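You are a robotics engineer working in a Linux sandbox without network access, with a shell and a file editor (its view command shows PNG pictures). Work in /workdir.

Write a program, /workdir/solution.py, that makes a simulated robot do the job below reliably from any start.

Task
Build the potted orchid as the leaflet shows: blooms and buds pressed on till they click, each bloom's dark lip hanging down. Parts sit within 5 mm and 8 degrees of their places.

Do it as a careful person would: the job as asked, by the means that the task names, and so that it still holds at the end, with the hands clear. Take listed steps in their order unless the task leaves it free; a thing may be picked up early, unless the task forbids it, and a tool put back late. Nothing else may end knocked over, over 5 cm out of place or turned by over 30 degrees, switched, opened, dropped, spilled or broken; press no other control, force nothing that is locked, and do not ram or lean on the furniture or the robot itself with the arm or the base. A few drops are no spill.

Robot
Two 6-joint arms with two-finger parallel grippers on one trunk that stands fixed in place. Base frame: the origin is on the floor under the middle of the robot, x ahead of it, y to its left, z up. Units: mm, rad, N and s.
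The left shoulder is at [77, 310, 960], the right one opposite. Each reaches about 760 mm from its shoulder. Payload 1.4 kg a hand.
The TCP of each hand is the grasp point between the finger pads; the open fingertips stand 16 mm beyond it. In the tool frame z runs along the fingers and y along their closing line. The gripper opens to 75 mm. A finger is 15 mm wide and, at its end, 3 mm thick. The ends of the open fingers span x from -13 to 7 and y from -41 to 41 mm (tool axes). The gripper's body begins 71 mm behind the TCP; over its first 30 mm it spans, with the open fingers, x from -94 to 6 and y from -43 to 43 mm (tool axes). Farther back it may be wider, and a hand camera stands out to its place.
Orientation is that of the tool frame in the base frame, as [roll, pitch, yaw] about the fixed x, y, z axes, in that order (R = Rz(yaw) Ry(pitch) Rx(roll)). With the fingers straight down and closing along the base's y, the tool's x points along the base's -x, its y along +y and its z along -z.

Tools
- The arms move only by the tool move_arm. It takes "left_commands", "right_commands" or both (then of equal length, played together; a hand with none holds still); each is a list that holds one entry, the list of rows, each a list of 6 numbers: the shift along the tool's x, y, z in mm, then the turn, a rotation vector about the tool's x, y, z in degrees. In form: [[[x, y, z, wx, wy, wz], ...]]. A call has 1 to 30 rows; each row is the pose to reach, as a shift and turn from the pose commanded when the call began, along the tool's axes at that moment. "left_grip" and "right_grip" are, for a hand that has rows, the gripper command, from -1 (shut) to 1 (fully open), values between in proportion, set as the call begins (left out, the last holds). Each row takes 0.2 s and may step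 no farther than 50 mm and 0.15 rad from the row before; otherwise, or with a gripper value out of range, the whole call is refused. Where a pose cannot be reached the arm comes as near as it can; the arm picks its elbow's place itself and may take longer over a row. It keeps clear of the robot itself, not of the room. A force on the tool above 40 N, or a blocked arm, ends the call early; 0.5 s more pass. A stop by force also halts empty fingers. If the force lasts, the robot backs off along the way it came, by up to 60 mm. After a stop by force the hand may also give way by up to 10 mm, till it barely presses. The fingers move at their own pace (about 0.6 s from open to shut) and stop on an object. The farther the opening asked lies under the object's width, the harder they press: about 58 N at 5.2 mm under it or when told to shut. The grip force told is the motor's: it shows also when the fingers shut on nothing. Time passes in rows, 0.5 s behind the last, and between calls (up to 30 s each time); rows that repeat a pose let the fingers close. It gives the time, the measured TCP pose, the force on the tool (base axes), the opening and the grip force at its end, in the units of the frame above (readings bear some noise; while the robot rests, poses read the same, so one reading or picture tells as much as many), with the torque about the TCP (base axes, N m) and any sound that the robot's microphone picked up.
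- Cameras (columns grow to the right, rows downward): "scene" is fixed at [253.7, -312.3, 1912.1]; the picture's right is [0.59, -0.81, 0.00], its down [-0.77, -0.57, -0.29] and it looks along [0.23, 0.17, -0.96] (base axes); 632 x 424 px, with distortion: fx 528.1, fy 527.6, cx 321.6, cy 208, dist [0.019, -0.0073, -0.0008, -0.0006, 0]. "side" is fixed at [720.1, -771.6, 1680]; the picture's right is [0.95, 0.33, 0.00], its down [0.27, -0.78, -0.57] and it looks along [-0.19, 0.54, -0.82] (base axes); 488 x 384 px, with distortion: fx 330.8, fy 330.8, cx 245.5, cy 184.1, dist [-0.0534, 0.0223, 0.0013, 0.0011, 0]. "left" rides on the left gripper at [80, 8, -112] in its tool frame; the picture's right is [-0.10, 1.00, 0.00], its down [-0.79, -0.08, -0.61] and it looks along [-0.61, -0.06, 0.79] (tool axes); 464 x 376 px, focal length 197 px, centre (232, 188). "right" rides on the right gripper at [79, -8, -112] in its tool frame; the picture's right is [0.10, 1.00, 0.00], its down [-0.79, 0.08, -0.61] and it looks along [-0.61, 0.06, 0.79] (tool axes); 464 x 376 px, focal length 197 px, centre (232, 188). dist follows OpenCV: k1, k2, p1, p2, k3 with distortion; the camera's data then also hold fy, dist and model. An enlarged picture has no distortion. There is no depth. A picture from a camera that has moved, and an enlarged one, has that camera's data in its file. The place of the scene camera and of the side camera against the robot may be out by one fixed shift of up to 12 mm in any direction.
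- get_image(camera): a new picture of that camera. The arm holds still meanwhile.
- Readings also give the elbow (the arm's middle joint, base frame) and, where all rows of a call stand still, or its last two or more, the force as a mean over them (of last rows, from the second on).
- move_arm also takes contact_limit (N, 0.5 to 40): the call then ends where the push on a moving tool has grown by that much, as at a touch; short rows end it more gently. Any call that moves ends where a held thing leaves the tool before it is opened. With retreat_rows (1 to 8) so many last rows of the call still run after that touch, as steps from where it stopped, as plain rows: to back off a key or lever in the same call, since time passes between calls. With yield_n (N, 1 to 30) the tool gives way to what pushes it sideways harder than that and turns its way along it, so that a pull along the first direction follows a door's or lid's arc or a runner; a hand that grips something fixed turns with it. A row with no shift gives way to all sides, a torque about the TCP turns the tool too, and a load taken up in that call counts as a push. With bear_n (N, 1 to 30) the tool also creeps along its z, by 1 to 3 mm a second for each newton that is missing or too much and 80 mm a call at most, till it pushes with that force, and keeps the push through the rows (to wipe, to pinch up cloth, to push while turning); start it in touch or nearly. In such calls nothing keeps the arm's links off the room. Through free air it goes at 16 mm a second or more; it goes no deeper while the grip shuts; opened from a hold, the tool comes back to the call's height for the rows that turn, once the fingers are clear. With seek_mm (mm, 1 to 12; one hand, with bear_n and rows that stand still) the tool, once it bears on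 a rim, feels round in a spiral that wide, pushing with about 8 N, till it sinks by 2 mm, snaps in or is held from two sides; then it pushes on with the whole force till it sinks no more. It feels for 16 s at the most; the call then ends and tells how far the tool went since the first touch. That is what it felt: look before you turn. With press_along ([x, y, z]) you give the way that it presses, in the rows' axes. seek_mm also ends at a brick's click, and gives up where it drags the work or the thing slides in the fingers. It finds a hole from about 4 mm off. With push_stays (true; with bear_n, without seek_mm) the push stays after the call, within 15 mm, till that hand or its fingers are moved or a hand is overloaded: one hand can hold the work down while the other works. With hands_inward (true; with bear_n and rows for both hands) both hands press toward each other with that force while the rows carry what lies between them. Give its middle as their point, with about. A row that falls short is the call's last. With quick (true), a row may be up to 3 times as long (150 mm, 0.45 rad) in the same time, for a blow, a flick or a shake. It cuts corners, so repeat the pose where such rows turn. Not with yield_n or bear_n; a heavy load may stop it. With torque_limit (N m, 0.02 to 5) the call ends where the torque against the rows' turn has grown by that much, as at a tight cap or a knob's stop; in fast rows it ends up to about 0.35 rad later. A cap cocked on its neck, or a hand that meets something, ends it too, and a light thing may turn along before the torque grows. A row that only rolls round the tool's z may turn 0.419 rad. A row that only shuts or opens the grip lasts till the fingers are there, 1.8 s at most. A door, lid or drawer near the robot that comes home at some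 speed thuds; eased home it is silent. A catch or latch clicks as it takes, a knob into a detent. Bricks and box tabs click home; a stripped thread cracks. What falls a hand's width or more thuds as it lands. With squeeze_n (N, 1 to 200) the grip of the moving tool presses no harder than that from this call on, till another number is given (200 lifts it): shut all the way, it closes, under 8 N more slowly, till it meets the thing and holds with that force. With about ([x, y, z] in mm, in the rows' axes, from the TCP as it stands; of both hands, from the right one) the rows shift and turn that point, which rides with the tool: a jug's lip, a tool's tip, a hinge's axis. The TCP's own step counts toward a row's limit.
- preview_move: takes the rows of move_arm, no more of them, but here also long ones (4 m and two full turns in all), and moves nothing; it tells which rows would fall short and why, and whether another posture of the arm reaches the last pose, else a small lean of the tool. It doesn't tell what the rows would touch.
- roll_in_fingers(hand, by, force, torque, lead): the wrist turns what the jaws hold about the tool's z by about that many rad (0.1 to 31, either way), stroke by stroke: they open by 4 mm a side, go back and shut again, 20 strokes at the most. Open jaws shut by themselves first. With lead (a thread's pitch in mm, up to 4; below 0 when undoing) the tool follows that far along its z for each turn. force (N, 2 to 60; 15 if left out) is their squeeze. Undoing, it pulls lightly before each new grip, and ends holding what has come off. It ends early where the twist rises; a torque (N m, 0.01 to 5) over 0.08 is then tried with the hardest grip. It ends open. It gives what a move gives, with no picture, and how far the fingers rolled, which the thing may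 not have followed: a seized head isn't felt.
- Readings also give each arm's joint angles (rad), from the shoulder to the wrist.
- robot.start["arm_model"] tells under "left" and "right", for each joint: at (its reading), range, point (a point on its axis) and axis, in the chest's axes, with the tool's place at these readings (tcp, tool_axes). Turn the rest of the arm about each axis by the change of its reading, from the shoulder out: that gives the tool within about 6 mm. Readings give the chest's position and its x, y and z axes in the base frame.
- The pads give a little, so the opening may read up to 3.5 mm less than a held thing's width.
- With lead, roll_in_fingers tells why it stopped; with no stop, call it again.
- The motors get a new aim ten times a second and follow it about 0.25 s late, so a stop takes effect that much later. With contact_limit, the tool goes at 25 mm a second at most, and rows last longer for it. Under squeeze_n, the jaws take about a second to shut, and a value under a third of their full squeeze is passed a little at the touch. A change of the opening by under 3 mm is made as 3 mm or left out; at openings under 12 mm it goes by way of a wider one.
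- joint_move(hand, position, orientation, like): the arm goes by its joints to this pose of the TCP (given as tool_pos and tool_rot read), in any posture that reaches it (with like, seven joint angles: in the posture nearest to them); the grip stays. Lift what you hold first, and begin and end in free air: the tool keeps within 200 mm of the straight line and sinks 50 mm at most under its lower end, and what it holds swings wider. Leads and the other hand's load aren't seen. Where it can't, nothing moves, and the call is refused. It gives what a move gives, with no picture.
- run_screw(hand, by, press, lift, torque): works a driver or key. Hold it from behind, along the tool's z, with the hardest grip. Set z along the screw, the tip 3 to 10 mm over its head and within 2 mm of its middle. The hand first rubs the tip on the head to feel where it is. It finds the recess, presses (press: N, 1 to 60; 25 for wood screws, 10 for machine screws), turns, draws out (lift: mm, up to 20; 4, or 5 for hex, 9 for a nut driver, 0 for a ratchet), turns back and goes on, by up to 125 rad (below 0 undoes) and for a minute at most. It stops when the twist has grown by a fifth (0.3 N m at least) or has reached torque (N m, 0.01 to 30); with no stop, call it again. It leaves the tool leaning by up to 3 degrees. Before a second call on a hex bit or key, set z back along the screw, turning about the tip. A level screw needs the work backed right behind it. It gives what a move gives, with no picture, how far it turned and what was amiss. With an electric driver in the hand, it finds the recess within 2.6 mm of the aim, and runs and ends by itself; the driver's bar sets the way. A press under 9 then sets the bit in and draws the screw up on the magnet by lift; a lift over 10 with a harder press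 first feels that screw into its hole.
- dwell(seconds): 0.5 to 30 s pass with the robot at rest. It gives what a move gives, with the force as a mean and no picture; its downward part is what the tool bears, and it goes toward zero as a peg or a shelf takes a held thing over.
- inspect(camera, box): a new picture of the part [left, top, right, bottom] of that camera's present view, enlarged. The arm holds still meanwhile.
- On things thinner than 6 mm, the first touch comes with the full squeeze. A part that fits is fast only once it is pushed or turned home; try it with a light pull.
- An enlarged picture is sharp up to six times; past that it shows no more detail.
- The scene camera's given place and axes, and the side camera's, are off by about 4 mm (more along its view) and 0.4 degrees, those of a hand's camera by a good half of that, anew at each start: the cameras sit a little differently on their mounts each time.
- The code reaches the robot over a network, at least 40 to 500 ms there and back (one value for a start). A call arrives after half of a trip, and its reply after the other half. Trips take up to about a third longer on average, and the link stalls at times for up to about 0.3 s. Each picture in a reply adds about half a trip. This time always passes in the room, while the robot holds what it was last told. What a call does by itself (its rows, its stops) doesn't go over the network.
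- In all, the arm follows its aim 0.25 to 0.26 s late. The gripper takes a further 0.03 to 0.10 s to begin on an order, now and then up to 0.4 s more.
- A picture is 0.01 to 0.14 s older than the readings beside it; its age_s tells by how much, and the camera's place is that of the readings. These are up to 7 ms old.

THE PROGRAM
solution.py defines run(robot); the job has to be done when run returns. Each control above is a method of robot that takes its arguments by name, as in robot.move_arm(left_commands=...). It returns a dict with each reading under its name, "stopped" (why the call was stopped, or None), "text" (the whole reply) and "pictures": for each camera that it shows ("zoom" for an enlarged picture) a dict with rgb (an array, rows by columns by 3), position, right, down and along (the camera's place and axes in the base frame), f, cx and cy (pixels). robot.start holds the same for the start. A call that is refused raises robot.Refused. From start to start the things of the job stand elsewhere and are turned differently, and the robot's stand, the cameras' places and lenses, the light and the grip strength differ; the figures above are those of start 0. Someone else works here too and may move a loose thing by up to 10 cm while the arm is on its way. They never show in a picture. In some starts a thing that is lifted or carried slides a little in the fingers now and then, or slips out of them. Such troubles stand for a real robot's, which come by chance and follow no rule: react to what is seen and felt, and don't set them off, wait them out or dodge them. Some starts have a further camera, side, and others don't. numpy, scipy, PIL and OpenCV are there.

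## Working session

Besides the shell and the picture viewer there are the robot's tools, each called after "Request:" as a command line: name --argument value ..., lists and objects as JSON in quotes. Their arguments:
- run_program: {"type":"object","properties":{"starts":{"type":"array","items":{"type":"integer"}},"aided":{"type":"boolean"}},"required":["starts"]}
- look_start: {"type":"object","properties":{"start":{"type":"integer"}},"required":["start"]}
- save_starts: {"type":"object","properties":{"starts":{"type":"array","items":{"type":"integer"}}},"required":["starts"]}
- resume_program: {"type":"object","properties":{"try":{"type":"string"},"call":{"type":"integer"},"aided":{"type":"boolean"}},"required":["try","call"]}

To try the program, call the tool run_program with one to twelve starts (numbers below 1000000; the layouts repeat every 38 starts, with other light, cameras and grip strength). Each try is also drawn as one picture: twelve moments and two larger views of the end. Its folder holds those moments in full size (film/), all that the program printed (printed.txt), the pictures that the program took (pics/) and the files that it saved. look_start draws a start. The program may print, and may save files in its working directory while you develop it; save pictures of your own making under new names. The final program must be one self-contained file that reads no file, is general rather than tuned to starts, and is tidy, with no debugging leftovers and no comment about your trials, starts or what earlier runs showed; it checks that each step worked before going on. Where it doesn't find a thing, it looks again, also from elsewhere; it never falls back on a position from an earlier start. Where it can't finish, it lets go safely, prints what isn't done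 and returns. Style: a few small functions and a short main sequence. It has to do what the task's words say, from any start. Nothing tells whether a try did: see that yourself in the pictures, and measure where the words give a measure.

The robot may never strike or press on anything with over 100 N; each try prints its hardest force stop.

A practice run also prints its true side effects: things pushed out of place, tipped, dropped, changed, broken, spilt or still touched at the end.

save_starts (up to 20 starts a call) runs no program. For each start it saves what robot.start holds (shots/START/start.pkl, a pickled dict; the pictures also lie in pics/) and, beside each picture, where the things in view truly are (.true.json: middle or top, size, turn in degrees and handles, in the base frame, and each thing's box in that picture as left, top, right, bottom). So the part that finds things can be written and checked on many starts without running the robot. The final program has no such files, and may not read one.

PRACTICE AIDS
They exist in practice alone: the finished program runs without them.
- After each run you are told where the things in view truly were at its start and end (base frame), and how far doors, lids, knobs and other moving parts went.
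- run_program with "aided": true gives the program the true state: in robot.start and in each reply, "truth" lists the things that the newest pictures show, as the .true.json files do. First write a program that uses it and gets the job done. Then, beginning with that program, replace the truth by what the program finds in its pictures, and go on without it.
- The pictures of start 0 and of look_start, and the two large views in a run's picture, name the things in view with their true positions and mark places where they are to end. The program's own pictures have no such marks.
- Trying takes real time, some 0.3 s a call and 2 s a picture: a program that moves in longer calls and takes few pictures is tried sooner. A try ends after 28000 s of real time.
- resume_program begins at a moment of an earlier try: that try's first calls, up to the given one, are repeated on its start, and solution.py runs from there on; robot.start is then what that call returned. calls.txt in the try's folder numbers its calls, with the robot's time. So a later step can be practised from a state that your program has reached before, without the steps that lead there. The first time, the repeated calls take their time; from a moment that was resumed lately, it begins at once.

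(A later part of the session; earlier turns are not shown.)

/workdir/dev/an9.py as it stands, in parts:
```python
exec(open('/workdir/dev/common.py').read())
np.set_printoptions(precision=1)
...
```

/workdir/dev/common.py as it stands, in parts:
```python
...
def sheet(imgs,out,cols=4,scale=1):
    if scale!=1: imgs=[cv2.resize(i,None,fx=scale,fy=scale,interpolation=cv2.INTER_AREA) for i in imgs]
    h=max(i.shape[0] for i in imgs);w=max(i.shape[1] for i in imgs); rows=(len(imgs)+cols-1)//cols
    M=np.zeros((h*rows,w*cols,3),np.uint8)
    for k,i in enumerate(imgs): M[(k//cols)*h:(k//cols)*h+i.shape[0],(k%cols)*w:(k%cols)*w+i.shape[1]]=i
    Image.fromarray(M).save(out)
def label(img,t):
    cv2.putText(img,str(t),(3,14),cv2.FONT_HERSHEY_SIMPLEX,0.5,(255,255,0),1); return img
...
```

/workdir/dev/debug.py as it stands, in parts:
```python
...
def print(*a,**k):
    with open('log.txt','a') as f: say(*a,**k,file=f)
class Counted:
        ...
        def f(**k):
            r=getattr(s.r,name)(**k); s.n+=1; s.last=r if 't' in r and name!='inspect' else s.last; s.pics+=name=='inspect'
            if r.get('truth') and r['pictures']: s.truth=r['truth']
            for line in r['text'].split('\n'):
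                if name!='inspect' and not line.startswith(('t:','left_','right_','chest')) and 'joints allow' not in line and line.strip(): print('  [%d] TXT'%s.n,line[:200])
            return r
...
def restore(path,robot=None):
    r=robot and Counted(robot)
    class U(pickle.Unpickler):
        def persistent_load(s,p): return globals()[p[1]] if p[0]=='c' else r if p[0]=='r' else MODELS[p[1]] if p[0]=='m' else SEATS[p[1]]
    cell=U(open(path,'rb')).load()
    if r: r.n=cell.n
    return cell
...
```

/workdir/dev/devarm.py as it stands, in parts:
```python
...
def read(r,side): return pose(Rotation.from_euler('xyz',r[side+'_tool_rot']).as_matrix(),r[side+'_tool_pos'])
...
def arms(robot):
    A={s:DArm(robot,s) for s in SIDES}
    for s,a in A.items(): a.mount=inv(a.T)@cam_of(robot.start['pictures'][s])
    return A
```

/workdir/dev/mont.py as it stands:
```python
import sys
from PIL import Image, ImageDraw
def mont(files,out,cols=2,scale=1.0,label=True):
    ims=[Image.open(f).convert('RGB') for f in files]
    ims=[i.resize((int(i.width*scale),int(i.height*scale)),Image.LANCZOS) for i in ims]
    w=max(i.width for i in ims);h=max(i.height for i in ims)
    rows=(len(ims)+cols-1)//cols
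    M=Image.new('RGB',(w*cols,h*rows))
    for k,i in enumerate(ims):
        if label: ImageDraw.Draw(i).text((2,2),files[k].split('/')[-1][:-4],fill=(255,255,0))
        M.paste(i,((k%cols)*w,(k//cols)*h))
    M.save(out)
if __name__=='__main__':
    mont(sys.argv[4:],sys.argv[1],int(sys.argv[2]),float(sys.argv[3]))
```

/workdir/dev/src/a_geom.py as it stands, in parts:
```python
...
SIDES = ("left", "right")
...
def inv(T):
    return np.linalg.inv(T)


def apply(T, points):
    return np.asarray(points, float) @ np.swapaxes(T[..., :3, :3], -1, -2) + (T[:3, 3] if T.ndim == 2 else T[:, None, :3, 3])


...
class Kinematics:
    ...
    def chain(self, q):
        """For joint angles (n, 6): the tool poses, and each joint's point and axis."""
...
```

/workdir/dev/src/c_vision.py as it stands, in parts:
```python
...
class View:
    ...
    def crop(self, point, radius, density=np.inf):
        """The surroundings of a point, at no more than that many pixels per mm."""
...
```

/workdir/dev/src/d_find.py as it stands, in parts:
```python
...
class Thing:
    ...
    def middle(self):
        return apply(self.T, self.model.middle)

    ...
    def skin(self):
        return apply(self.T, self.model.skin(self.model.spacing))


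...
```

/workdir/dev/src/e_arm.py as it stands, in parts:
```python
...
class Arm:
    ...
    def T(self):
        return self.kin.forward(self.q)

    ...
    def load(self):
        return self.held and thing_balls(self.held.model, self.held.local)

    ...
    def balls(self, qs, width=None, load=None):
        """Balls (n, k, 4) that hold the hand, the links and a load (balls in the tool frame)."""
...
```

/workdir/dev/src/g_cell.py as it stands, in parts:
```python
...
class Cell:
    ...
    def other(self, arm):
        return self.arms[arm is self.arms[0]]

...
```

```bash
cd /workdir && cat > /tmp/t11.py <<'EOF'
exec(open('/workdir/dev/common.py').read())
for run,ck,ns in (('038_start5','c_build_step16',(1280,1281,1283)),('038_start11','c_build_step17',(1399,1400,1401,1403,1435,1436,1438))):
    cell=restore(f'/workdir/runs/{run}/{ck}.pkl'); tr=pickle.load(open(f'/workdir/runs/{run}/trace.pkl','rb'))
    for row in tr:
        if row[0] in ns:
            arm=cell.arms[SIDES.index(row[1])]; q=row[3]+arm.offsets; T,p,ax=arm.kin.chain(q)
            b=arm.balls(q)[0]; big=b[b[:,3]>=38]; res=[]
            for t in cell.plant:
                d,i=cKDTree(t.skin).query(big[:,:3]); k=(d-big[:,3]).argmin(); res.append(((d-big[:,3])[k].round(1),t.kind,k,((t.skin[i[k]]-p[0,4])@np.array([ax[0,3],ax[0,4],np.cross(ax[0,3],ax[0,4])]).T).round(),apply(inv(T[0]),t.skin[i[k]]).round()))
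            print(row[0],sorted(res,key=lambda r:r[0])[:2])
print((p[0]-p[0,4])@np.array([ax[0,3],ax[0,4],np.cross(ax[0,3],ax[0,4])]).T); print(apply(inv(T[0]),p[0]))
EOF
OMP_NUM_THREADS=1 python /tmp/t11.py; ls runs/038_start11/ | grep -v '^f' | grep -v pkl; ls runs/038_start11/pics | head -3; ls runs | tail -12
```

```text
1280 [(np.float64(15.7), 'short leaf', np.int64(14), array([-19., -51., -25.]), array([-107.,  -65., -135.])), (np.float64(62.1), 'pot', np.int64(14), array([-53., -90., -21.]), array([-113., -116., -124.]))]
1281 [(np.float64(13.5), 'short leaf', np.int64(14), array([-15., -51., -22.]), array([-106.,  -66., -139.])), (np.float64(60.3), 'pot', np.int64(14), array([-53., -87., -21.]), array([-107., -116., -123.]))]
1283 [(np.float64(12.7), 'short leaf', np.int64(14), array([-14., -50., -22.]), array([-105.,  -66., -140.])), (np.float64(59.7), 'pot', np.int64(14), array([-52., -87., -21.]), array([-106., -116., -123.]))]
1399 [(np.float64(-1.2), 'bloom', np.int64(15), array([24., 42., 26.]), array([ -61.,   84., -143.])), (np.float64(6.2), 'bloom', np.int64(15), array([50., 25., -1.]), array([ -33.,   80., -172.]))]
1400 [(np.float64(-1.6), 'bloom', np.int64(15), array([23., 42., 26.]), array([ -62.,   84., -143.])), (np.float64(5.5), 'bloom', np.int64(15), array([49., 25., -1.]), array([ -34.,   80., -172.]))]
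1401 [(np.float64(-2.7), 'bloom', np.int64(15), array([25., 38., 25.]), array([ -59.,   82., -144.])), (np.float64(7.7), 'bloom', np.int64(15), array([51., 22., -3.]), array([ -30.,   79., -174.]))]
1403 [(np.float64(-4.5), 'bloom', np.int64(15), array([23., 38., 24.]), array([ -60.,   80., -144.])), (np.float64(10.9), 'bloom', np.int64(15), array([55., 19., -6.]), array([ -27.,   78., -178.]))]
1435 [(np.float64(6.9), 'bloom', np.int64(15), array([26., 54., 25.]), array([ -44.,  -95., -134.])), (np.float64(7.2), 'bloom', np.int64(15), array([48., 35.,  0.]), array([ -76.,  -81., -151.]))]
1436 [(np.float64(-0.7), 'bloom', np.int64(15), array([22., 53., 13.]), array([ -46.,  -94., -147.])), (np.float64(4.5), 'bloom', np.int64(15), array([45., 34., -7.]), array([ -77.,  -80., -159.]))]
1438 [(np.float64(-2.4), 'bloom', np.int64(15), array([22., 50., 15.]), array([ -46.,  -91., -146.])), (np.float64(3.4), 'bloom', np.int64(15), array([45., 32., -7.]), array([ -76.,  -78., -159.]))]
[[   0.01 -469.16   59.77]
 [   0.02 -449.83   18.56]
 [   0.01 -270.53 -175.29]
 [   0.03  -39.55  -74.09]
 [   0.      0.      0.  ]
 [  10.57  -39.49   33.59]]
[[ -96.23  426.85 -109.29]
 [-105.31  405.76 -148.6 ]
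 [-133.62  219.36 -333.48]
 [ -66.04   -3.59 -236.94]
 [ -37.6   -38.98 -166.29]
 [ -44.02   -0.02 -131.07]]
calls.txt
log.txt
pics
printed.txt
solution.py
000_left.json
000_left.png
000_right.json
034_start5
035_start9
036_start9
037_start11
037_start2
037_start5
037_start9
038_start11
038_start2
038_start5
038_start9
039_start5
```

```bash
cd /workdir && cat > /tmp/t11.py <<'EOF'
exec(open('/workdir/dev/common.py').read())
for run,ck,ns in (('038_start5','c_build_step16',(1280,1281,1283)),('038_start5','c_build_step17',(1283,))):
    cell=restore(f'/workdir/runs/{run}/{ck}.pkl'); tr=pickle.load(open(f'/workdir/runs/{run}/trace.pkl','rb'))
    for row in tr:
        if row[0] in ns:
            arm=cell.arms[SIDES.index(row[1])]; q=row[3]+arm.offsets; T,p,ax=arm.kin.chain(q)
            b=arm.balls(q)[0]; big=b[b[:,3]>=11]; res=[]
            for t in cell.things:
                d,i=cKDTree(t.skin).query(big[:,:3]); k=(d-big[:,3]).argmin(); res.append(((d-big[:,3])[k].round(1),t.kind,t.middle.round(),k,t.skin[i[k]].round(),apply(inv(T[0]),t.skin[i[k]]).round()))
            for r in sorted(res,key=lambda r:r[0])[:3]: print(row[0],r)
print(cell.other(arm).q)
EOF
OMP_NUM_THREADS=1 python /tmp/t11.py; ls runs/038_start5/pics | tail -3; ls runs/038_start5/pics | wc -l; ls runs/038_start5/f12[7-9]* runs/038_start5/f13[0-9]*
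```

```text
1280 (np.float64(13.1), 'short leaf', array([308., -90., 768.]), np.int64(63), array([ 298., -105.,  794.]), array([-109.,   -1.,  -92.]))
1280 (np.float64(15.7), 'short leaf', array([399., -79., 817.]), np.int64(93), array([363., -86., 830.]), array([-107.,  -65., -135.]))
1280 (np.float64(20.2), 'board', array([ 327., -267.,  744.]), np.int64(10), array([ 331., -164.,  748.]), array([-92., -38., -22.]))
1281 (np.float64(11.0), 'short leaf', array([308., -90., 768.]), np.int64(63), array([ 304., -106.,  795.]), array([-106.,   -7.,  -99.]))
1281 (np.float64(13.4), 'board', array([ 327., -267.,  744.]), np.int64(10), array([ 334., -164.,  748.]), array([-88., -38., -27.]))
1281 (np.float64(13.5), 'short leaf', array([399., -79., 817.]), np.int64(93), array([363., -86., 830.]), array([-106.,  -66., -139.]))
1283 (np.float64(10.3), 'short leaf', array([308., -90., 768.]), np.int64(63), array([ 304., -106.,  795.]), array([-105.,   -6., -101.]))
1283 (np.float64(11.0), 'board', array([ 327., -267.,  744.]), np.int64(10), array([ 334., -164.,  748.]), array([-86., -36., -29.]))
1283 (np.float64(12.7), 'short leaf', array([399., -79., 817.]), np.int64(93), array([363., -86., 830.]), array([-105.,  -66., -140.]))
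1283 (np.float64(10.4), 'short leaf', array([308., -90., 768.]), np.int64(63), array([ 304., -106.,  795.]), array([-105.,   -7., -101.]))
1283 (np.float64(11.2), 'board', array([ 327., -267.,  744.]), np.int64(10), array([ 336., -164.,  748.]), array([-86., -39., -29.]))
1283 (np.float64(12.7), 'short leaf', array([399., -79., 817.]), np.int64(93), array([363., -86., 830.]), array([-105.,  -66., -140.]))
[ 0.69  0.57  1.68 -0.48  0.93 -0.02]
992_zoom.png
996_zoom.json
996_zoom.png
1146
runs/038_start5/f1270.jpg
runs/038_start5/f1277.jpg
runs/038_start5/f1301.jpg
runs/038_start5/f1309.jpg
runs/038_start5/f1315.jpg
runs/038_start5/f1319.jpg
runs/038_start5/f1322.jpg
runs/038_start5/f1325.jpg
runs/038_start5/f1329.jpg
runs/038_start5/f1340.jpg
runs/038_start5/f1346.jpg
runs/038_start5/f1354.jpg
runs/038_start5/f1357.jpg
runs/038_start5/f1364.jpg
runs/038_start5/f1372.jpg
runs/038_start5/f1377.jpg
runs/038_start5/f1381.jpg
runs/038_start5/f1386.jpg
runs/038_start5/f1389.jpg
runs/038_start5/f1392.jpg
runs/038_start5/f1395.jpg
runs/038_start5/f1398.jpg
```

```bash
cd /workdir && cat runs/038_start9/printed.txt | tail -5; ls runs/038_start9/ | grep -v '^f[0-9]' | grep -v pkl; ls runs/038_start9/pics | grep -v zoom | head; ls runs/038_start9/pics | sed 's/_.*//' | sort -n | uniq | awk '$1>1060 && $1<1130' | tr '\n' ' '; python dev/mont.py /tmp/m.png 2 0.8 runs/038_start9/f1061.jpg runs/038_start9/f1072.jpg runs/038_start9/f1106.jpg; ls runs/*.png runs/*.jpg 2>/dev/null | tail -3
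```

```text
    if LIMIT['seen']>LIMIT['troubles']: checkpoint(cell,'c_end'); raise RuntimeError('too many troubles')
                                                                  ^^^^^^^^^^^^^^^^^^^^^^^^^^^^^^^^^^^^^^^
RuntimeError: too many troubles

done 18 troubles 11 calls 1808 t 3607.0 pics 748 cpu 457 real 4191
calls.txt
film
film.png
log.txt
pics
printed.txt
solution.py
000_left.json
000_left.png
000_right.json
000_right.png
000_scene.json
000_scene.png
000_side.json
000_side.png
1066 1067 1070 1071 1074 1075 1077 1078 1080 1081 1083 1084 1086 1087 1089 1090 1096 1097 1102 1109 1111 1113 1122 1125 
```

View /tmp/m.png

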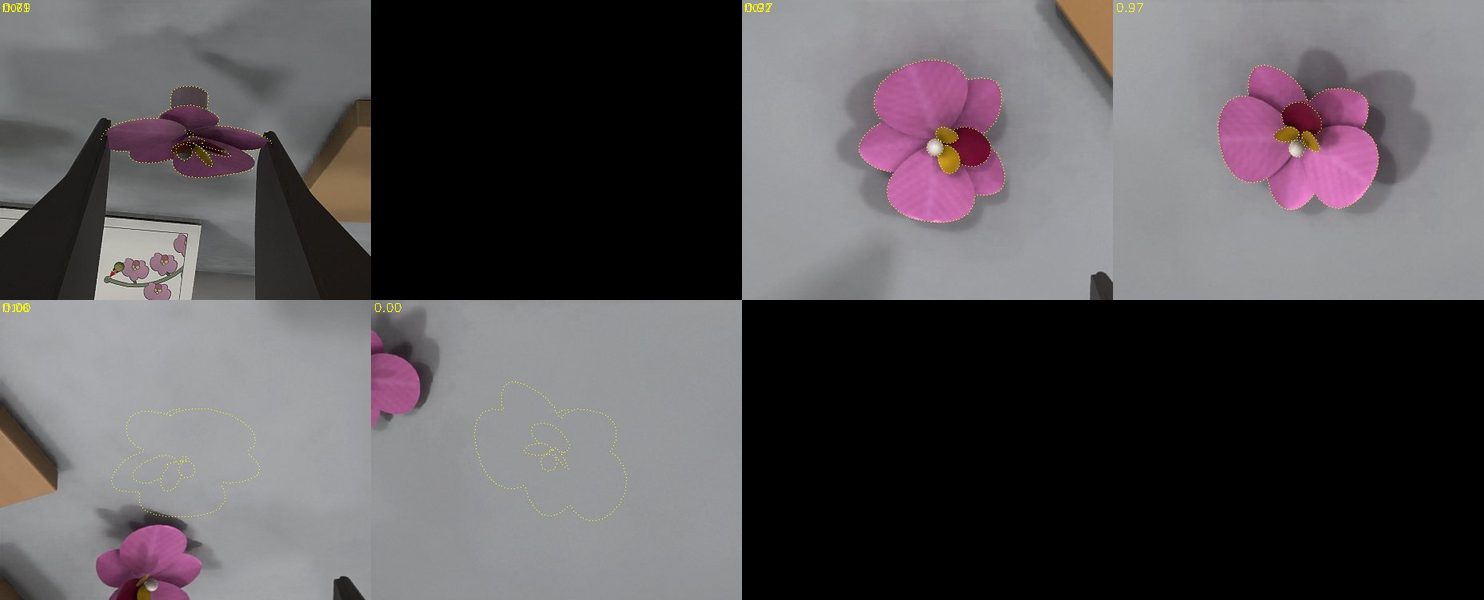

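```bash
cd /workdir && cat dev/src/d_find.py; sed -n 858,925p runs/038_start9/log.txt | cut -c1-180 | grep -v "offset\|wiggle\|approach\|locate True" | head -50
```

```text
# ---------------------------------------------------------------- finding the things on the table

def leaning(*degrees):
    return [np.array([-np.sin(a), 0, np.cos(a)]) for a in np.radians(degrees)]


RESTS = {  # the ways in which a thing can lie: which of its own directions is up
    "long leaf": leaning(3, 10, 18, 28) + [(0, 0.98, 0.18), (0, -0.98, 0.18), (0.21, 0, -0.98)],
    "short leaf": leaning(3, 12, 27, 42) + [(0.08, 0.99, 0.13), (0.08, -0.99, 0.13), (0.55, 0, -0.83)],
    "bloom": [Z, (0, 0.1, -1)] + [(0.57 * np.cos(a), 0.57 * np.sin(a), 0.82) for a in np.radians(range(30, 360, 60))],
    "bud": [(0.985, 0, 0.17), Z], "tall spike": [Z, -Z], "short spike": [Z, -Z]}
LAID = {"long leaf": leaning(18)[0], "short leaf": leaning(27)[0], **{kind: RESTS[kind][0] for kind in ("bloom", "bud", *STEMS)}}
COUNTS = {"pot": 1, "rack": 1, "board": 2, "pad": 2, "bloom": 11, "bud": 2, "long leaf": 2, "short leaf": 2, "tall spike": 1, "short spike": 1}
SEARCH = {  # for each colour: the least area of a patch (mm2), pixels per mm and step (degrees) of the search
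    "soil": (2500, 0.5, 6), "wood": (3000, 0.25, 4), "petal": (250, 0.9, 15), "stem": (150, 0.4, 4), "leaf": (80, 0.5, 10), "bud": (80, 1.2, 20)}
FIXTURES, FLOWERS = ("rack", "board", "pad"), ("bloom", "bud")


class Thing:
    """Something with a pose. It moves with its parent, which is the part that it sits in or the arm that holds it."""

    def __init__(self, kind, local, parent=None):
        self.kind, self.model, self.local, self.parent, self.clicked = kind, MODELS[kind], local, parent, False

    @property
    def T(self):
        return self.parent.T @ self.local if self.parent else self.local

    @T.setter
    def T(self, T):
        self.local = inv(self.parent.T) @ T if self.parent else T

    def attach(self, parent):
        T, self.parent = self.T, parent
        self.T = T

    @property
    def loose(self):
        return self.kind in RESTS and self.parent is None

    @property
    def middle(self):
        return apply(self.T, self.model.middle)

    @property
    def skin(self):
        return apply(self.T, self.model.skin(self.model.spacing))


def level(up, yaw=0.0):
    """The turn that brings a thing's own direction up to the vertical."""
    up = unit(up)
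    return turn(Z, yaw) @ (turn(np.cross(up, Z), angle(up, Z)) if up[2] > -0.9999 else turn(Y, 180))


def ground(things, points, margin=0.0):
    """The height of the table, or of what lies flat on it, under points."""
    height = np.full(points.shape[:-1], TABLE)
    for thing in things:
        if thing.kind in FIXTURES:
            size, local = thing.model.vertices.max(0), apply(inv(thing.T), points)
            over = (np.abs(local[..., 0]) < size[0] + margin) & (np.abs(local[..., 1]) < size[1] + margin)
            height[over] = np.maximum(height[over], TABLE + size[2])
    return height


def settle(kind, T, things):
    """The pose lowered or raised until the thing rests on what is under it."""
    points = apply(T, MODELS[kind].vertices)
    if kind == "pot" or kind in FIXTURES:
        return shift(z=TABLE - T[2, 3]) @ T
    if "leaf" in kind and T[2, 2] > 0.995 and ground(things, T[None, :3, 3])[0] > TABLE + 14:
        return shift(z=TABLE + 3 - T[2, 3]) @ T
    if "leaf" in kind:
        points = points[points[:, 2] < points[:, 2].min() + 4]
        return shift(z=ground(things, points).min() - points[:, 2].min()) @ T
    if "spike" in kind:
        return shift(z=ground(things, points).max() - points[:, 2].min()) @ T
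    return shift(z=ground(things, T[None, :3, 3])[0] - points[:, 2].min()) @ T


def along_sight(view, kind, T, things):
    """The resting pose that looks the same from this camera."""
    for _ in range(3):
        middle = apply(T, MODELS[kind].middle)
        T = shift(*view.at_height(view.project(middle), apply(settle(kind, T, things), MODELS[kind].middle)[2]) - middle) @ T
    return T


def guesses(view, kinds, point, reach):
    """Resting poses near a point, best first, by how much of a colour their silhouettes explain."""
    colour = MODELS[kinds[0]].colours[0]
    density, step = SEARCH[colour][1:]
    radius = max(MODELS[k].radius for k in kinds) + 6
    wide, stencil = view.crop(point, radius + reach, density), view.crop(point, radius, density)
    evidence = np.where(wide.hidden, 0, 2 * wide.colour(colour) - 0.9).astype(np.float32)
    if colour == "wood":
        evidence[(evidence < 0) & ((np.ptp(wide.rgb, axis=2) > 0.2) | (wide.rgb.mean(2) > 1.4))] = 0
    mark = {"soil": "slot", "petal": "lip"}.get(colour)
    marked = mark and np.where(wide.hidden, 0, 2 * wide.colour(mark) - 0.9).astype(np.float32)
    found = []
    for kind in kinds:
        model = MODELS[kind]
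        for up in RESTS.get(kind, [Z]):
            best = (-np.inf,)
            for yaw in range(0, 360 if kind in RESTS else 180, step):
                T = shift(*point) @ level(up, yaw) @ shift(*-model.middle)
                mask = stencil.paint(model, T, colour).astype(np.float32)
                score = cv2.matchTemplate(evidence, mask - 0.35 * (grow(mask, 2) - mask), cv2.TM_CCORR)
                if mark and up[2] > 0:
                    score += 4 * cv2.matchTemplate(marked, stencil.paint(model, T, mark).astype(np.float32), cv2.TM_CCORR)
                if score.max() > best[0]:
                    pixel = np.unravel_index(score.argmax(), score.shape)[::-1] + stencil.project(point)
                    best = (score.max(), kind, shift(*wide.at_height(pixel, point[2]) - point) @ T)
            found.append(best)
    return sorted(found, key=lambda guess: -guess[0])


def blobs(view, colour, table):
    """Where on the table a colour is seen: area, middle and radius of each patch (mm), largest first."""
    mask = ((view.colour(colour) > 0.4) & ~view.hidden).astype(np.uint8)
    _, _, stats, centres = cv2.connectedComponentsWithStats(cv2.morphologyEx(mask, cv2.MORPH_CLOSE, np.ones((3, 3))))
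    found = []
    for (x, y, w, h, area), centre in zip(stats[1:], centres[1:]):
        if area > 15 and view.ray(centre)[2] < -0.2:
            point = view.at_height((x + w / 2, y + h / 2), TABLE + (SOIL if colour == "soil" else 15))
            if inside(table, point) > (25 if colour == "wood" else -20):
                found.append((area / view.scale(point) ** 2, point, max(w, h) / 2 / view.scale(point)))
    return sorted(found, key=lambda blob: -blob[0])


def recognise(view, kinds, point, reach, things):
    """The thing of these kinds that lies near a point, and how well it matches (0 to 1)."""
    ranked, options = guesses(view, kinds, point, reach), []
    for score, kind, T in ranked[:3]:
        if score > max(0.7 * ranked[0][0], 0):
            model, T = MODELS[kind], along_sight(view, kind, T, things)
            part = view.crop(apply(T, model.middle), model.radius + 15, 1 if kind in FIXTURES else 3)
            tilt = 5 if kind in RESTS and kind not in STEMS else 0.1
            prior = leeway(T, (8, 8, tilt / 2), (tilt, tilt, 10), model.middle)
            found, = fit([Estimate(model, T, prior, [part])], (8, 6, 4, 3, 3))
            odd = 0.85 if found.T[2, 2] < -0.5 else 1
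            options.append((odd * (found.share + 0.2) * (1 + score / ranked[0][0]) / 2.4, Thing(kind, found.T)))
    return max(options, key=lambda option: option[0], default=(0, None))


def find_colour(view, colour, things, table):
    """Add the things of one colour that a view shows and that are still missing; they are then left out of the view."""
    tried = []
    while len(tried) < 8:
        kinds = [k for k, n in COUNTS.items() if MODELS[k].colours[0] == colour and sum(t.kind == k for t in things) < n]
        fresh = [(point, radius) for area, point, radius in blobs(view, colour, table)
                 if area > SEARCH[colour][0] and all(np.linalg.norm(point - p) > 3 for p in tried)]
        if not fresh or not kinds:
            return
        point, radius = fresh[0]
        size = max(MODELS[k].radius for k in kinds)
        match, thing = recognise(view, kinds, point, np.clip(max(radius - 0.4 * size, size - radius), 10, 250), things)
        if match > 0.55:
            things.append(thing)
            view.hide(thing.model, thing.T, 1.5 * view.scale(point))
        else:
            tried.append(point)


def find_things(view, things, table):
    """Add what is missing from a list of things."""
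    for thing in things:
        if thing.kind not in FIXTURES:
            view.hide(thing.model, thing.T, (15 if thing.kind == "leaflet" else 8 if thing.parent else 3) * view.scale(thing.middle))
    for colour in SEARCH:
        find_colour(view.copy() if colour == "wood" else view, colour, things, table)


def inside(table, points):
    """How far points lie inside the table's edges."""
    return np.minimum(points[..., :2] - table[0], table[1] - points[..., :2]).min(-1)


def find_table(view):
    """The table's corners (least and greatest x and y): a light top of known size that stands square to the robot."""
    xs, ys = np.arange(150.0, 800, 2), np.arange(-760.0, 760, 2)
    pixels = view.project(box(xs, ys, [TABLE])).reshape(len(xs), len(ys), 2)
    grey = np.ma.masked_invalid(np.log(sample(cv2.GaussianBlur(view.rgb.mean(2), (0, 0), 1.5), pixels, np.nan) + 0.05))
    rise = np.ma.median((grey[4:] - grey[:-4])[:150, 150:-150], axis=1).filled(0)
    row = np.flatnonzero(rise >= min(0.3, 0.8 * rise.max()))[-1] + 1
    across = np.abs(np.ma.median((grey[:, 4:] - grey[:, :-4])[row + 10:], axis=0).filled(0))
    across = cv2.blur(across[None], (7, 1))[0]
    column = (across[:-TABLE_SIZE[1] // 2] + across[TABLE_SIZE[1] // 2:]).argmax() + 2
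    return np.array([xs[row], ys[column]]) + [(0, 0), TABLE_SIZE]


def find_leaflet(view):
    """The leaflet's pose, by its fine print on a light ground."""
    part = view.crop(np.array([800, 0, 850.0]), 520, 0.9)
    grey = part.rgb.mean(2)
    paper = cv2.morphologyEx(grey, cv2.MORPH_CLOSE, np.ones((7, 7)))
    plain = np.ptp(part.rgb, axis=2) < 0.25 * paper
    ink = ((paper - grey > 0.1 * paper) & (paper > 0.7) & plain & ~part.hidden).astype(np.float32)
    printed = cv2.morphologyEx(ink, cv2.MORPH_CLOSE, np.ones((45, 45)))
    evidence = cv2.GaussianBlur(np.where(part.hidden, 0, 2 * printed - 0.6).astype(np.float32), (0, 0), 4)
    face = np.array([(0.504 * h, y, 0.864 * h) for h in np.linspace(14, 283, 11) for y in np.linspace(-196, 196, 15)])
    best = np.array([780, 0, 0.0])
    for spans in ((240, 260, 48), (30, 36, 8), (8, 8, 2)):
        trials = best + box(*[np.linspace(-s, s, 15) for s in spans])
        turned = face[:, 0] + 1j * face[:, 1]
        flat = turned * np.exp(1j * np.radians(trials[:, 2:])) + trials[:, :1] + 1j * trials[:, 1:2]
        points = np.stack([flat.real, flat.imag, TABLE + face[:, 2] + 0 * flat.real], -1)
        best = trials[sample(evidence, part.project(points.reshape(-1, 3)).reshape(len(trials), -1, 2)).sum(1).argmax()]
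    return Thing("leaflet", shift(best[0], best[1], TABLE) @ turn(Z, best[2]))
[1128|2277] build_step #16 bloom
 [1128|2277] examine left bloom@[372  50 751] T[379.  56. 763.]
 [1132|2290] find_stopover bloom@[363  51 752] S[ 473. -230.  984.]
  [1132|2290] -> [1.1,S[325. 446. 740.]] cpu 4.3
 [1132|2290] move_aside bloom@[363  51 752] S[325. 446. 740.]
  [1132|2290] examine left bloom@[363  51 752] T[370.  55. 759.]
  [1138|2319] grasp left bloom@[364  51 752] 1203
   [1143|2330] enter left  miss [-1.4  0.6 -1.4] 0.3deg F [2.3, 0.1, 2.0]
   [1145|2332] shut left 20 N width 42.6
   [1145|2332] take left bloom tcp in thing [-1.8  0.3 18.5] z [ 0.   -0.01 -1.  ] y [-0.64 -0.77  0.  ] tilt 38
  [1146|2335] check_hold left
  [1147|2335] lay_down left T[325. 446. 740.]
   [1148|2340] check_hold left
   [1150|2343] enter left  miss [-1.8  1.5  0.8] 0.3deg F [0.4, -0.5, 3.4]
   [1150|2343] release left
 [1152|2346] examine left bloom@[323 447 752] T[322. 449. 767.]
 [1156|2353] grasp left bloom@[324 448 751] 2402
  [1160|2360] enter left  miss [-1.1  0.1 -0.5] 0.4deg F [0.8, -1.7, 3.2]
  [1162|2362] shut left 20 N width 42.6
  [1162|2362] take left bloom tcp in thing [-2.  -1.4 24. ] z [-0.   -0.01 -1.  ] y [ 0.17 -0.99  0.  ] tilt 2
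 [1163|2365] check_hold left
 [1164|2365] put_in left #16 bloom
  [1167|2381] watch right 0.1 False
   [1168|2387] -> True cpu 0.3
  [1187|2412] pinch #16 bloom bloom@[ 467 -230  989]
   [1193|2427] enter right  miss [-0.3 -0.2 -0.6] 0.2deg F [7.0, -5.7, 0.2]
  [1194] TXT heard: snap
   [1195|2433] shut right 34 N width 27.1
   [1197|2437] -> [right] cpu 0.7
  [1198|2438] release left short spike@[ 479 -226  891]
 [1200|2441] check_seat [left,right] #16 bloom
  [1202|2441] -> [0.4,1.4] cpu 0.2
CHECKPOINT c_build_step17 call 1202 t 2441 pics 434 cpu 319 real 3194
[1202|2441] build_step #17 bloom
 [1202|2441] sweep bloom
  [1248|2549] TROUBLE no bloom is left on the table
build_step: no bloom is left on the table
[1248|2549] free_hands
[1248|2549] search
```

```bash
cd /workdir && cat dev/src/c_vision.py
```

```text
# ---------------------------------------------------------------- fitting models to pictures

PIXEL_CENTRE = 0.5
EDGE_WEIGHT = 0.25
FAR = 1e4


class View:
    """An undistorted picture, its camera, maps of how well each pixel matches a colour, and the depth of what is in the way."""

    def __init__(self, picture, white, camera=None):
        self.rgb = picture["rgb"].astype(np.float32) / np.float32(white)
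        self.f, self.centre = picture["f"], np.array([picture["cx"], picture["cy"]]) - PIXEL_CENTRE
        self.camera = camera_of(picture) if camera is None else camera
        self.doubt = np.array([0.7, 0.7, 0.7, 0.003, 0.003, 0.003])
        self.shape = self.rgb.shape[:2]
        self.depth = np.full(self.shape, FAR, np.float32)
        self.maps, self.blur = {}, 1.0

    @property
    def hidden(self):
        return self.depth < FAR

    def project(self, points):
        c = apply(inv(self.camera), points)
        return c[..., :2] / np.maximum(c[..., 2:], 5.0) * self.f + self.centre

    def ray(self, pixels):
        p = (np.asarray(pixels, float) - self.centre) / self.f
        return unit(np.concatenate([p, np.ones_like(p[..., :1])], -1)) @ self.camera[:3, :3].T

    def at_height(self, pixels, z):
        ray, eye = self.ray(pixels), self.camera[:3, 3]
        return eye + ray * ((z - eye[2]) / ray[..., 2:])

    def distance(self, points):
        return np.maximum((points - self.camera[:3, 3]) @ self.camera[:3, 2], 20.0)

    def scale(self, point):
        """Pixels per mm at a point."""
        return self.f / self.distance(point)

    def colour(self, name):
        if name not in self.maps:
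            r, g, b = cv2.split(cv2.GaussianBlur(self.rgb, (0, 0), self.blur))
            self.maps[name] = np.clip(COLOURS[name](r, g, b), 0, 1).astype(np.float32)
        return self.maps[name]

    def copy(self):
        twin = copy.copy(self)
        twin.depth = self.depth.copy()
        return twin

    def crop(self, point, radius, density=np.inf):
        """The surroundings of a point, at no more than that many pixels per mm."""
        k = min(1.0, density / self.scale(point))
        half = int(radius * self.scale(point)) + 1
        corner = np.round(self.project(point)).astype(int) - half
        move, size = np.float32(np.c_[np.eye(2), -corner]), (2 * half, 2 * half)
        part, n = copy.copy(self), max(int(2 * half * k), 4)
        part.rgb = cv2.resize(cv2.warpAffine(self.rgb, move, size), (n, n), interpolation=cv2.INTER_AREA)
        part.depth = cv2.resize(cv2.warpAffine(self.depth, move, size, flags=cv2.INTER_NEAREST), (n, n), interpolation=cv2.INTER_NEAREST)
        part.f, part.centre = self.f * n / size[0], (self.centre - corner + 0.5) * n / size[0] - 0.5
        part.shape, part.maps, part.blur = (n, n), {}, max(self.blur * k, 0.3)
        return part

    def paint(self, model, T, colour=None):
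        """The silhouette of a model, or of its pieces of one colour."""
        image = np.zeros(self.shape, np.uint8)
        pixels = np.round(np.clip(self.project(apply(T, model.vertices)), -4000, 4000) * 16).astype(np.int32)
        for piece, name in model.pieces:
            if colour in (None, name):
                cv2.fillConvexPoly(image, cv2.convexHull(pixels[piece]), 1, shift=4)
        return image

    def hide(self, model, T, border=3):
        """Leave out all that a model's silhouette covers."""
        self.depth[grow(self.paint(model, T), border) > 0] = 0

    def cover(self, points, spacing):
        """Leave out what lies behind a surface, given as points that far apart."""
        pixels, distance = np.round(self.project(points)).astype(int), self.distance(points)
        inside = (pixels >= 0).all(1) & (pixels < self.shape[::-1]).all(1) & (distance > 30)
        if inside.any():
            layer = np.full(self.shape, FAR, np.float32)
            np.minimum.at(layer, (pixels[inside, 1], pixels[inside, 0]), distance[inside])
            size = 2 * int(0.8 * spacing * self.f / np.median(distance[inside])) + 3
            self.depth = np.minimum(self.depth, cv2.erode(layer, np.ones((size, size))))

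    def cover_balls(self, balls):
        layer = np.full(self.shape, FAR, np.float32)
        for ball in balls[np.argsort(-self.distance(balls[:, :3]))]:
            distance, pixel = self.distance(ball[:3]), np.clip(self.project(ball[:3]), -9000, 9000)
            if distance > 20 + ball[3]:
                cv2.circle(layer, pixel.astype(int).tolist(), int(ball[3] * self.f / distance) + 1, distance - ball[3], -1)
        self.depth = np.minimum(self.depth, layer)


def camera_of(picture):
    return pose(Rotation.from_matrix(np.c_[picture["right"], picture["down"], picture["along"]]).as_matrix(), picture["position"])


def grow(mask, pixels):
    return cv2.dilate(mask, np.ones((2 * int(pixels) + 1,) * 2, np.uint8))


def grey_of(rgb):
    """The colour that this camera gives to grey things."""
    x = rgb[::4, ::4].reshape(-1, 3).astype(float)
    x = x[x.sum(1) > np.percentile(x.sum(1), 45)]
    grey = np.median(x, 0)
    for limit in (0.2, 0.1, 0.06):
        tint = np.ptp(x / grey, axis=1) / (x / grey).mean(1)
        grey = np.median(x[tint <= max(limit, np.percentile(tint, 10))], 0)
    return grey


def mosaic(tiles):
    """One picture from enlargements that share a camera."""
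    f = max(t["f"] for t in tiles)
    spans = np.array([(np.array([(0, 0), t["rgb"].shape[1::-1]]) - [t["cx"], t["cy"]]) * f / t["f"] for t in tiles])
    low, high = spans[:, 0].min(0), spans[:, 1].max(0)
    rgb = np.zeros((*(high - low).astype(int)[::-1], 3), np.uint8)
    for t, span in zip(tiles, spans):
        k = f / t["f"]
        move = np.c_[np.eye(2) * k, span[0] - low + PIXEL_CENTRE * (k - 1)]
        cv2.warpAffine(t["rgb"], move, rgb.shape[1::-1], rgb, cv2.INTER_LINEAR, cv2.BORDER_TRANSPARENT)
    seams = rgb.max(2) == 0
    rgb[seams] = cv2.dilate(rgb, np.ones((5, 5)))[seams]
    return dict(tiles[0], rgb=rgb, f=f, cx=-low[0], cy=-low[1])


def sample(image, pixels, outside=0):
    p = pixels.astype(np.float32).reshape(len(pixels), -1, 2)
    return cv2.remap(image, p[..., 0], p[..., 1], cv2.INTER_LINEAR, borderValue=outside).reshape(pixels.shape[:-1] + image.shape[2:])


def outline(view, model, T, spacing=5.0):
    """Points on the visible borders of a model's colours, in its own frame, with their outward normals and colours."""
    pixels = np.clip(view.project(apply(T, model.vertices)), -4000, 4000)
    found, covers = [(np.zeros((0, 3)), np.zeros((0, 2)), np.zeros(0, str))], model.covers[int((inv(T) @ view.camera)[2, 3] < 0)]
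    for colour in model.colours:
        hulls = [piece[cv2.convexHull(pixels[piece].astype(np.float32), returnPoints=False)[:, 0]]
                 for piece, name in model.pieces if name == colour]
        a, b = np.concatenate(hulls), np.concatenate([np.roll(h, -1) for h in hulls])
        step = pixels[b] - pixels[a]
        run = np.r_[0, np.cumsum(np.linalg.norm(step, axis=1))]
        at = np.arange(spacing / 2, run[-1], max(spacing, run[-1] / 6000))
        if len(at):
            k = np.searchsorted(run, at) - 1
            local = model.vertices[a[k]] + (model.vertices[b[k]] - model.vertices[a[k]]) * ((at - run[k]) / (run[k + 1] - run[k]))[:, None]
            point, normal = view.project(apply(T, local)), unit(step[k, ::-1] * [1, -1])
            ahead = np.minimum(sample(view.depth, point + 3 * normal), sample(view.depth, point - 3 * normal))
            keep = (sample(view.paint(model, T, colour), point + 2.2 * normal, 1) == 0) & (ahead > view.distance(apply(T, local)) - 2)
            for other in covers.get(colour, ()):
                keep &= sample(view.paint(model, T, other), point - 2 * normal) == 0
            found.append((local[keep], normal[keep], np.full(keep.sum(), colour)))
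    return [np.concatenate(v) for v in zip(*found)]


def find_edges(view, points, normals, colours, reach):
    """How far along each normal the colour really ends (pixels), and how clearly."""
    steps = np.arange(-reach - 4, reach + 5, dtype=float)
    lines = view.project(points)[:, None] + normals[:, None] * steps[:, None]
    value = np.zeros(lines.shape[:2], np.float32)
    for name in set(colours):
        value[colours == name] = sample(view.colour(name), lines[colours == name])
    drop = (value[:, :-8] + value[:, 1:-7] + value[:, 2:-6] - value[:, 6:-2] - value[:, 7:-1] - value[:, 8:]) / 3
    drop += 0.5 * (value[:, 3:-5] - value[:, 5:-3])
    blind = sample(view.depth, lines) < view.distance(points)[:, None] - 2
    drop[blind[:, :-8] | blind[:, 8:]] = 0
    best = np.argmax(drop * (1 - 0.4 * (steps[4:-4] / reach) ** 2), 1)
    rows = np.arange(len(points))
    near = best[:, None] + np.arange(9)
    rgb = sample(view.rgb, lines[rows[:, None], near])
    slope = np.maximum(np.einsum("nkc,nc->nk", np.diff(rgb, axis=1), rgb[:, 7] - rgb[:, 1]), 0) ** 2
    middle = slope @ (np.arange(8) - 3.5) / (slope.sum(1) + 1e-12)
    return steps[4:-4][best] + middle, drop[rows, best]


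class Estimate:
    """The pose of a model as some views show it.

    prior is the information matrix of the first guess, in the model's frame. The guess moves along with the estimate base, if any.
    """

    def __init__(self, model, T, prior, views, base=None):
        self.model, self.T, self.prior, self.views, self.base = model, T, prior, views, base
        self.first = inv(base.T) @ T if base else T
        self.share, self.covariance = 0.0, inv(prior)

    @property
    def guess(self):
        return self.base.T @ self.first if self.base else self.first


class Edges:
    """The edges of one estimate in one view, as terms of a least-squares fit."""

    def __init__(self, estimate, view, reach):
        self.estimate, self.view, self.reach = estimate, view, reach
        self.local, self.normal, colour = outline(view, estimate.model, estimate.T)
        if len(self.local):
            points = apply(estimate.T, self.local)
            offset, clear = find_edges(view, points, self.normal, colour, reach)
            self.target, self.clear = np.sum(view.project(points) * self.normal, 1) + offset, clear > 0.3

    def terms(self):
        """Information and pull for the model's and the camera's twist, with the outline free to swell a little."""
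        view, T = self.view, self.estimate.T
        M = inv(view.camera) @ T
        c = apply(M, self.local)
        miss = self.target - np.sum(view.project(apply(T, self.local)) * self.normal, 1)
        slope = np.c_[self.normal, -np.sum(self.normal * c[:, :2], 1) / c[:, 2]] * (view.f / c[:, 2:])
        own = slope @ M[:3, :3]
        jac = np.c_[own, np.cross(self.local, own), -slope, -np.cross(c, slope), miss, np.ones(len(c))]
        weight = self.clear / (1 + (miss / max(self.reach / 3, 1.0)) ** 2) ** 2 * EDGE_WEIGHT
        self.hits = self.clear & (np.abs(miss) < np.maximum(1.5, 0.5 * view.f / c[:, 2]))
        A = jac.T @ (jac * weight[:, None])
        A = A[:13, :13] - np.outer(A[13, :13], A[13, :13]) / (A[13, 13] + 4)
        return A[:12, :12], A[:12, 12]


def fit(estimates, reaches, moved=None):
    """Move the estimates onto their edges. All have the same views, each masked its own way; a base comes first. The cameras may shift a little."""
    cameras = [view.camera for view in estimates[0].views]
    for estimate in estimates:
        estimate.views = [copy.copy(view) for view in estimate.views]
        for view, camera in zip(estimate.views, moved or cameras):
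            view.camera = camera
    prior = block_diag(*[e.prior for e in estimates], *[np.diag(view.doubt ** -2.0) for view in estimates[0].views])
    links = np.eye(len(prior))
    for i, estimate in enumerate(estimates):
        if estimate.base:
            links[6 * i:6 * i + 6, :6] = -adjoint(inv(estimate.first))
    for reach in reaches:
        edges = {(i, j + len(estimates)): Edges(e, view, reach) for i, e in enumerate(estimates) for j, view in enumerate(e.views)}
        edges = {key: edge for key, edge in edges.items() if len(edge.local) >= 6}
        for _ in range(3):
            back = [inv(e.T) @ e.guess for e in estimates] + [inv(v.camera) @ C for v, C in zip(estimates[0].views, cameras)]
            information, pull = links.T @ prior @ links, links.T @ prior @ np.concatenate([twist(T) for T in back])
            for (i, j), edge in edges.items():
                rows = np.r_[6 * i:6 * i + 6, 6 * j:6 * j + 6]
                A, b = edge.terms()
                information[np.ix_(rows, rows)] += A
                pull[rows] += b
            steps = [untwist(v) for v in np.linalg.solve(information, pull).reshape(-1, 6)]
            for estimate, step in zip(estimates, steps):
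                estimate.T = estimate.T @ step
                for view, move in zip(estimate.views, steps[len(estimates):]):
                    view.camera = view.camera @ move
    for i, estimate in enumerate(estimates):
        hits = np.concatenate([edge.hits for key, edge in edges.items() if key[0] == i] + [np.zeros(6)])
        estimate.share, estimate.covariance = hits.mean(), inv(information)[6 * i:6 * i + 6, 6 * i:6 * i + 6]
    return estimates


def leeway(T, mm, degrees, about=(0, 0, 0)):
    """Information matrix, in the frame T, of a point of it known to mm and a turn known to degrees (base axes)."""
    to_base = np.kron(np.eye(2), T[:3, :3])
    to_base[:3, 3:] = T[:3, :3] @ np.cross(np.eye(3), about).T
    sigma = np.r_[np.broadcast_to(mm, 3), np.radians(np.broadcast_to(degrees, 3))]
    return to_base.T @ np.diag(sigma ** -2.0) @ to_base


def slide(view, model, T, reach_mm, twists=(0,)):
    """The pose whose silhouette matches best among those shifted across the line of sight and turned about it."""
    middle = apply(T, model.middle)
    sight, scale = unit(middle - view.camera[:3, 3]), view.scale(middle)
    k = min(1.0, 1.2 / scale)
    pad = int(reach_mm * scale * k) + 2

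    def small(image):
        return cv2.resize(image.astype(np.float32), None, fx=k, fy=k, interpolation=cv2.INTER_AREA)

    seen = {c: cv2.copyMakeBorder(small(np.where(view.depth < view.distance(middle), 0, view.colour(c) - 0.3)), pad, pad, pad, pad, cv2.BORDER_CONSTANT, value=0)
            for c in model.colours}
    far = np.hypot(*np.mgrid[-pad:pad + 1, -pad:pad + 1]) / pad
    best = (-np.inf, T)
    for degrees in twists:
        U = shift(*middle) @ turn(sight, degrees) @ shift(*-middle) @ T
        total = 0
        for c in model.colours:
            mask = small(view.paint(model, U, c))
            ring = cv2.dilate(mask, np.ones((5, 5), np.uint8)) - mask
            total = total + cv2.matchTemplate(seen[c], mask - 0.5 * ring, cv2.TM_CCORR) / np.sqrt(mask.sum() + 20)
        total = total * (1 - 0.2 * far ** 2)
        row, col = np.unravel_index(np.argmax(total), total.shape)
        if total[row, col] > best[0]:
            ray = view.ray(view.project(middle) + (np.array([col, row]) - pad) / k)
            eye, swing = view.camera[:3, 3], np.cross(sight, ray)
            best = (total[row, col], shift(*eye) @ untwist(np.r_[0, 0, 0, swing]) @ shift(*-eye) @ U)
    return best[1]
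```

```bash
cd /workdir && ls runs/038_start9/film; python -c "
from PIL import Image
im=Image.open('runs/038_start9/film.png'); print(im.size); w,h=im.size; im.crop((0,int(h*0.55),w,h)).save('/tmp/m.png')"; sed -n 735,768p runs/038_start9/log.txt | cut -c1-180
```

```text
00_0s.png
01_63s.png
02_167s.png
03_310s.png
04_486s.png
05_927s.png
06_1145s.png
07_1575s.png
08_1954s.png
09_2407s.png
10_3289s.png
11_3607s.png
(1280, 1000)
  [934|1968] locate True short spike 0.92 [ 0.2 -0.2 -0.  -0.   0.  -0. ] bloom 0.91 [-0.   0.   0.   0.1 -0.1  0.2]
  [934|1968]    offset 0.3 10.1 0.3deg [-0.3 -0.1 10.1  0.  -0.2  0.2]
  [935|1973] wiggle left (0,) miss [-0.3  0.4 -0.1] 0.5deg F [-5.8, 12.0, 2.6]
  [937|1973] locate True short spike 0.90 [-1.   0.  -0.4 -0.5  0.5 -0.1] bloom 0.92 [ 0.  -0.1 -0.  -0.1 -0.  -0.1]
  [937|1973]    offset 0.4 6.5 0.7deg [ 0.1 -0.4  6.5  0.7 -0.1 -0.2]
  [938|1978] wiggle left (0,) miss [-0.3 -0.1  0.1] 0.4deg F [-5.6, 12.8, 2.2]
  [940|1978] locate True short spike 0.91 [ 0.1  0.   0.5 -0.2  0.9  0.2] bloom 0.92 [ 0.2 -0.2 -0.2  0.  -0.1  0.1]
  [940|1978]    offset 0.7 1.7 0.9deg [ 0.4 -0.6  1.7  0.4 -0.8  0.1]
  [940|1978] pinch #15 bloom bloom@[ 465 -223  933]
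   [941|1980] TROUBLE the right arm has no free way
  [941|1980] ease_off [left,right] #15 bloom T[ 472. -144.  784.]
   [941|1980]    offset 0.7 1.7 0.9deg [ 0.4 -0.6  1.7  0.4 -0.8  0.1]
   [944|1981] locate True short spike 0.92 [ 0.5  2.1 -1.5  0.4  0.   0.2] bloom 0.91 [ 0.  -0.   0.  -0.  -0.   0.1]
   [944|1981]    offset 0.5 1.8 0.8deg [-0.  -0.5  1.8  0.2 -0.7  0.4]
   [947|1983] locate True short spike 0.94 [ 0.1  0.5 -0.4 -0.1 -1.  -0.1] bloom 0.90 [-0.1  0.1  0.1  0.   0.1 -0. ]
   [947|1983]    offset 0.5 2.2 0.6deg [-0.2 -0.5  2.2  0.2  0.4  0.4]
   [950|1985] locate True short spike 0.94 [ 0.1 -0.2  0.1  0.2 -0.3 -0. ] bloom 0.91 [ 0. -0. -0.  0. -0.  0.]
  [953|1989] release left short spike@[ 473 -225  890]
  [955] TXT heard: thud
 [955|1992] check_seat [left,right] #15 bloom
  [957|1992] locate False short spike 0.71 [ 0.2 -0.6 -2.1  1.6 -0.6  0. ] bloom 0.00 [ 0.  -0.9  2.8  1.6 -0.7  0. ]
  [957|1992] watch left 0.1 False
   [958|1997] -> True cpu 1.1
  [959|1997] locate False short spike 0.86 [ 0.6 -1.7  0.4  0.1  0.7  0.1] bloom 0.00 [ 0.4 -1.6 -0.3  0.1  0.7  0.1]
  [959|1997] watch right 0.1 False
   [960|2000] -> True cpu 0.4
  [961|2000] locate False short spike 0.80 [ 0.5 -1.6 -4.5  0.8 -0.5 -0.3] bloom 0.00 [ 1.4 -2.2 -1.8  0.8 -0.5 -0.3]
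  [961|2000] watch left 0.1 True
   [962|2008] -> True cpu 1.7
  [963|2008] locate False short spike 0.75 [-0.6  1.3 -2.4 -0.3 -0.5  0.4] bloom 0.00 [-1.7  1.9 -2.6 -0.3 -0.5  0.4]
  [963|2008] ->  cpu 5.6
 [963|2008] TROUBLE the bloom isn't in its seat
build_step: the bloom isn't in its seat
[963|2008] free_hands
```

View /tmp/m.png

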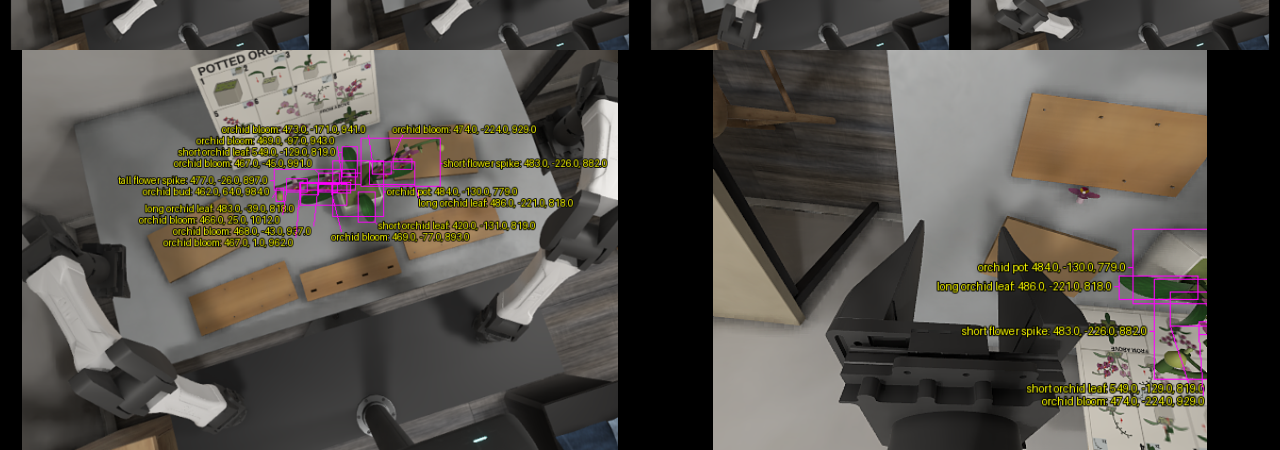

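```bash
cd /workdir && sed -n '1203,1212p' runs/038_start9/calls.txt | cut -c1-200; ls runs/038_start9/pics/*.png | wc -l; ls runs/038_start9/pics | sed 's/_.*//' | sort -n | uniq | tail -3; python - <<'EOF'
import re
L=open('/workdir/runs/038_start9/calls.txt').read().split('\n')
print(L[:6])
EOF
```

```text
1203 2450.0 s move_arm
1204 2455.2 s move_arm
1205 2460.9 s move_arm
1206 2465.9 s move_arm
1207 2465.9 s inspect
1208 2469.0 s move_arm
1209 2469.1 s inspect
1210 2476.2 s move_arm
1211 2476.3 s inspect
1212 2480.5 s move_arm
752
1877
1879
1881
['1 5.8 s move_arm', '2 10.5 s move_arm', '3 10.6 s inspect', '4 10.7 s inspect', '5 10.7 s inspect', '6 10.8 s inspect']
```

```bash
cd /workdir && cat >> dev/common.py <<'EOF'
def run_pics(run):
    """call number -> path of the zoom picture"""
    calls=[int(l.split()[0]) for l in open(f'/workdir/runs/{run}/calls.txt') if l.split()[-1]=='inspect']
    files=sorted(glob.glob(f'/workdir/runs/{run}/pics/*_zoom.png'),key=lambda f:int(f.split('/')[-1].split('_')[0]))
    return dict(zip(calls,files))
EOF
cat > /tmp/t12.py <<'EOF'
exec(open('/workdir/dev/common.py').read())
P=run_pics('038_start9'); ims=[label(np.array(Image.open(f).convert('RGB')),c) for c,f in P.items() if 1202<c<1249]
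sheet(ims,'/tmp/m.png',7,0.45); print(len(ims))
EOF
python /tmp/t12.py
```

```text
21
```

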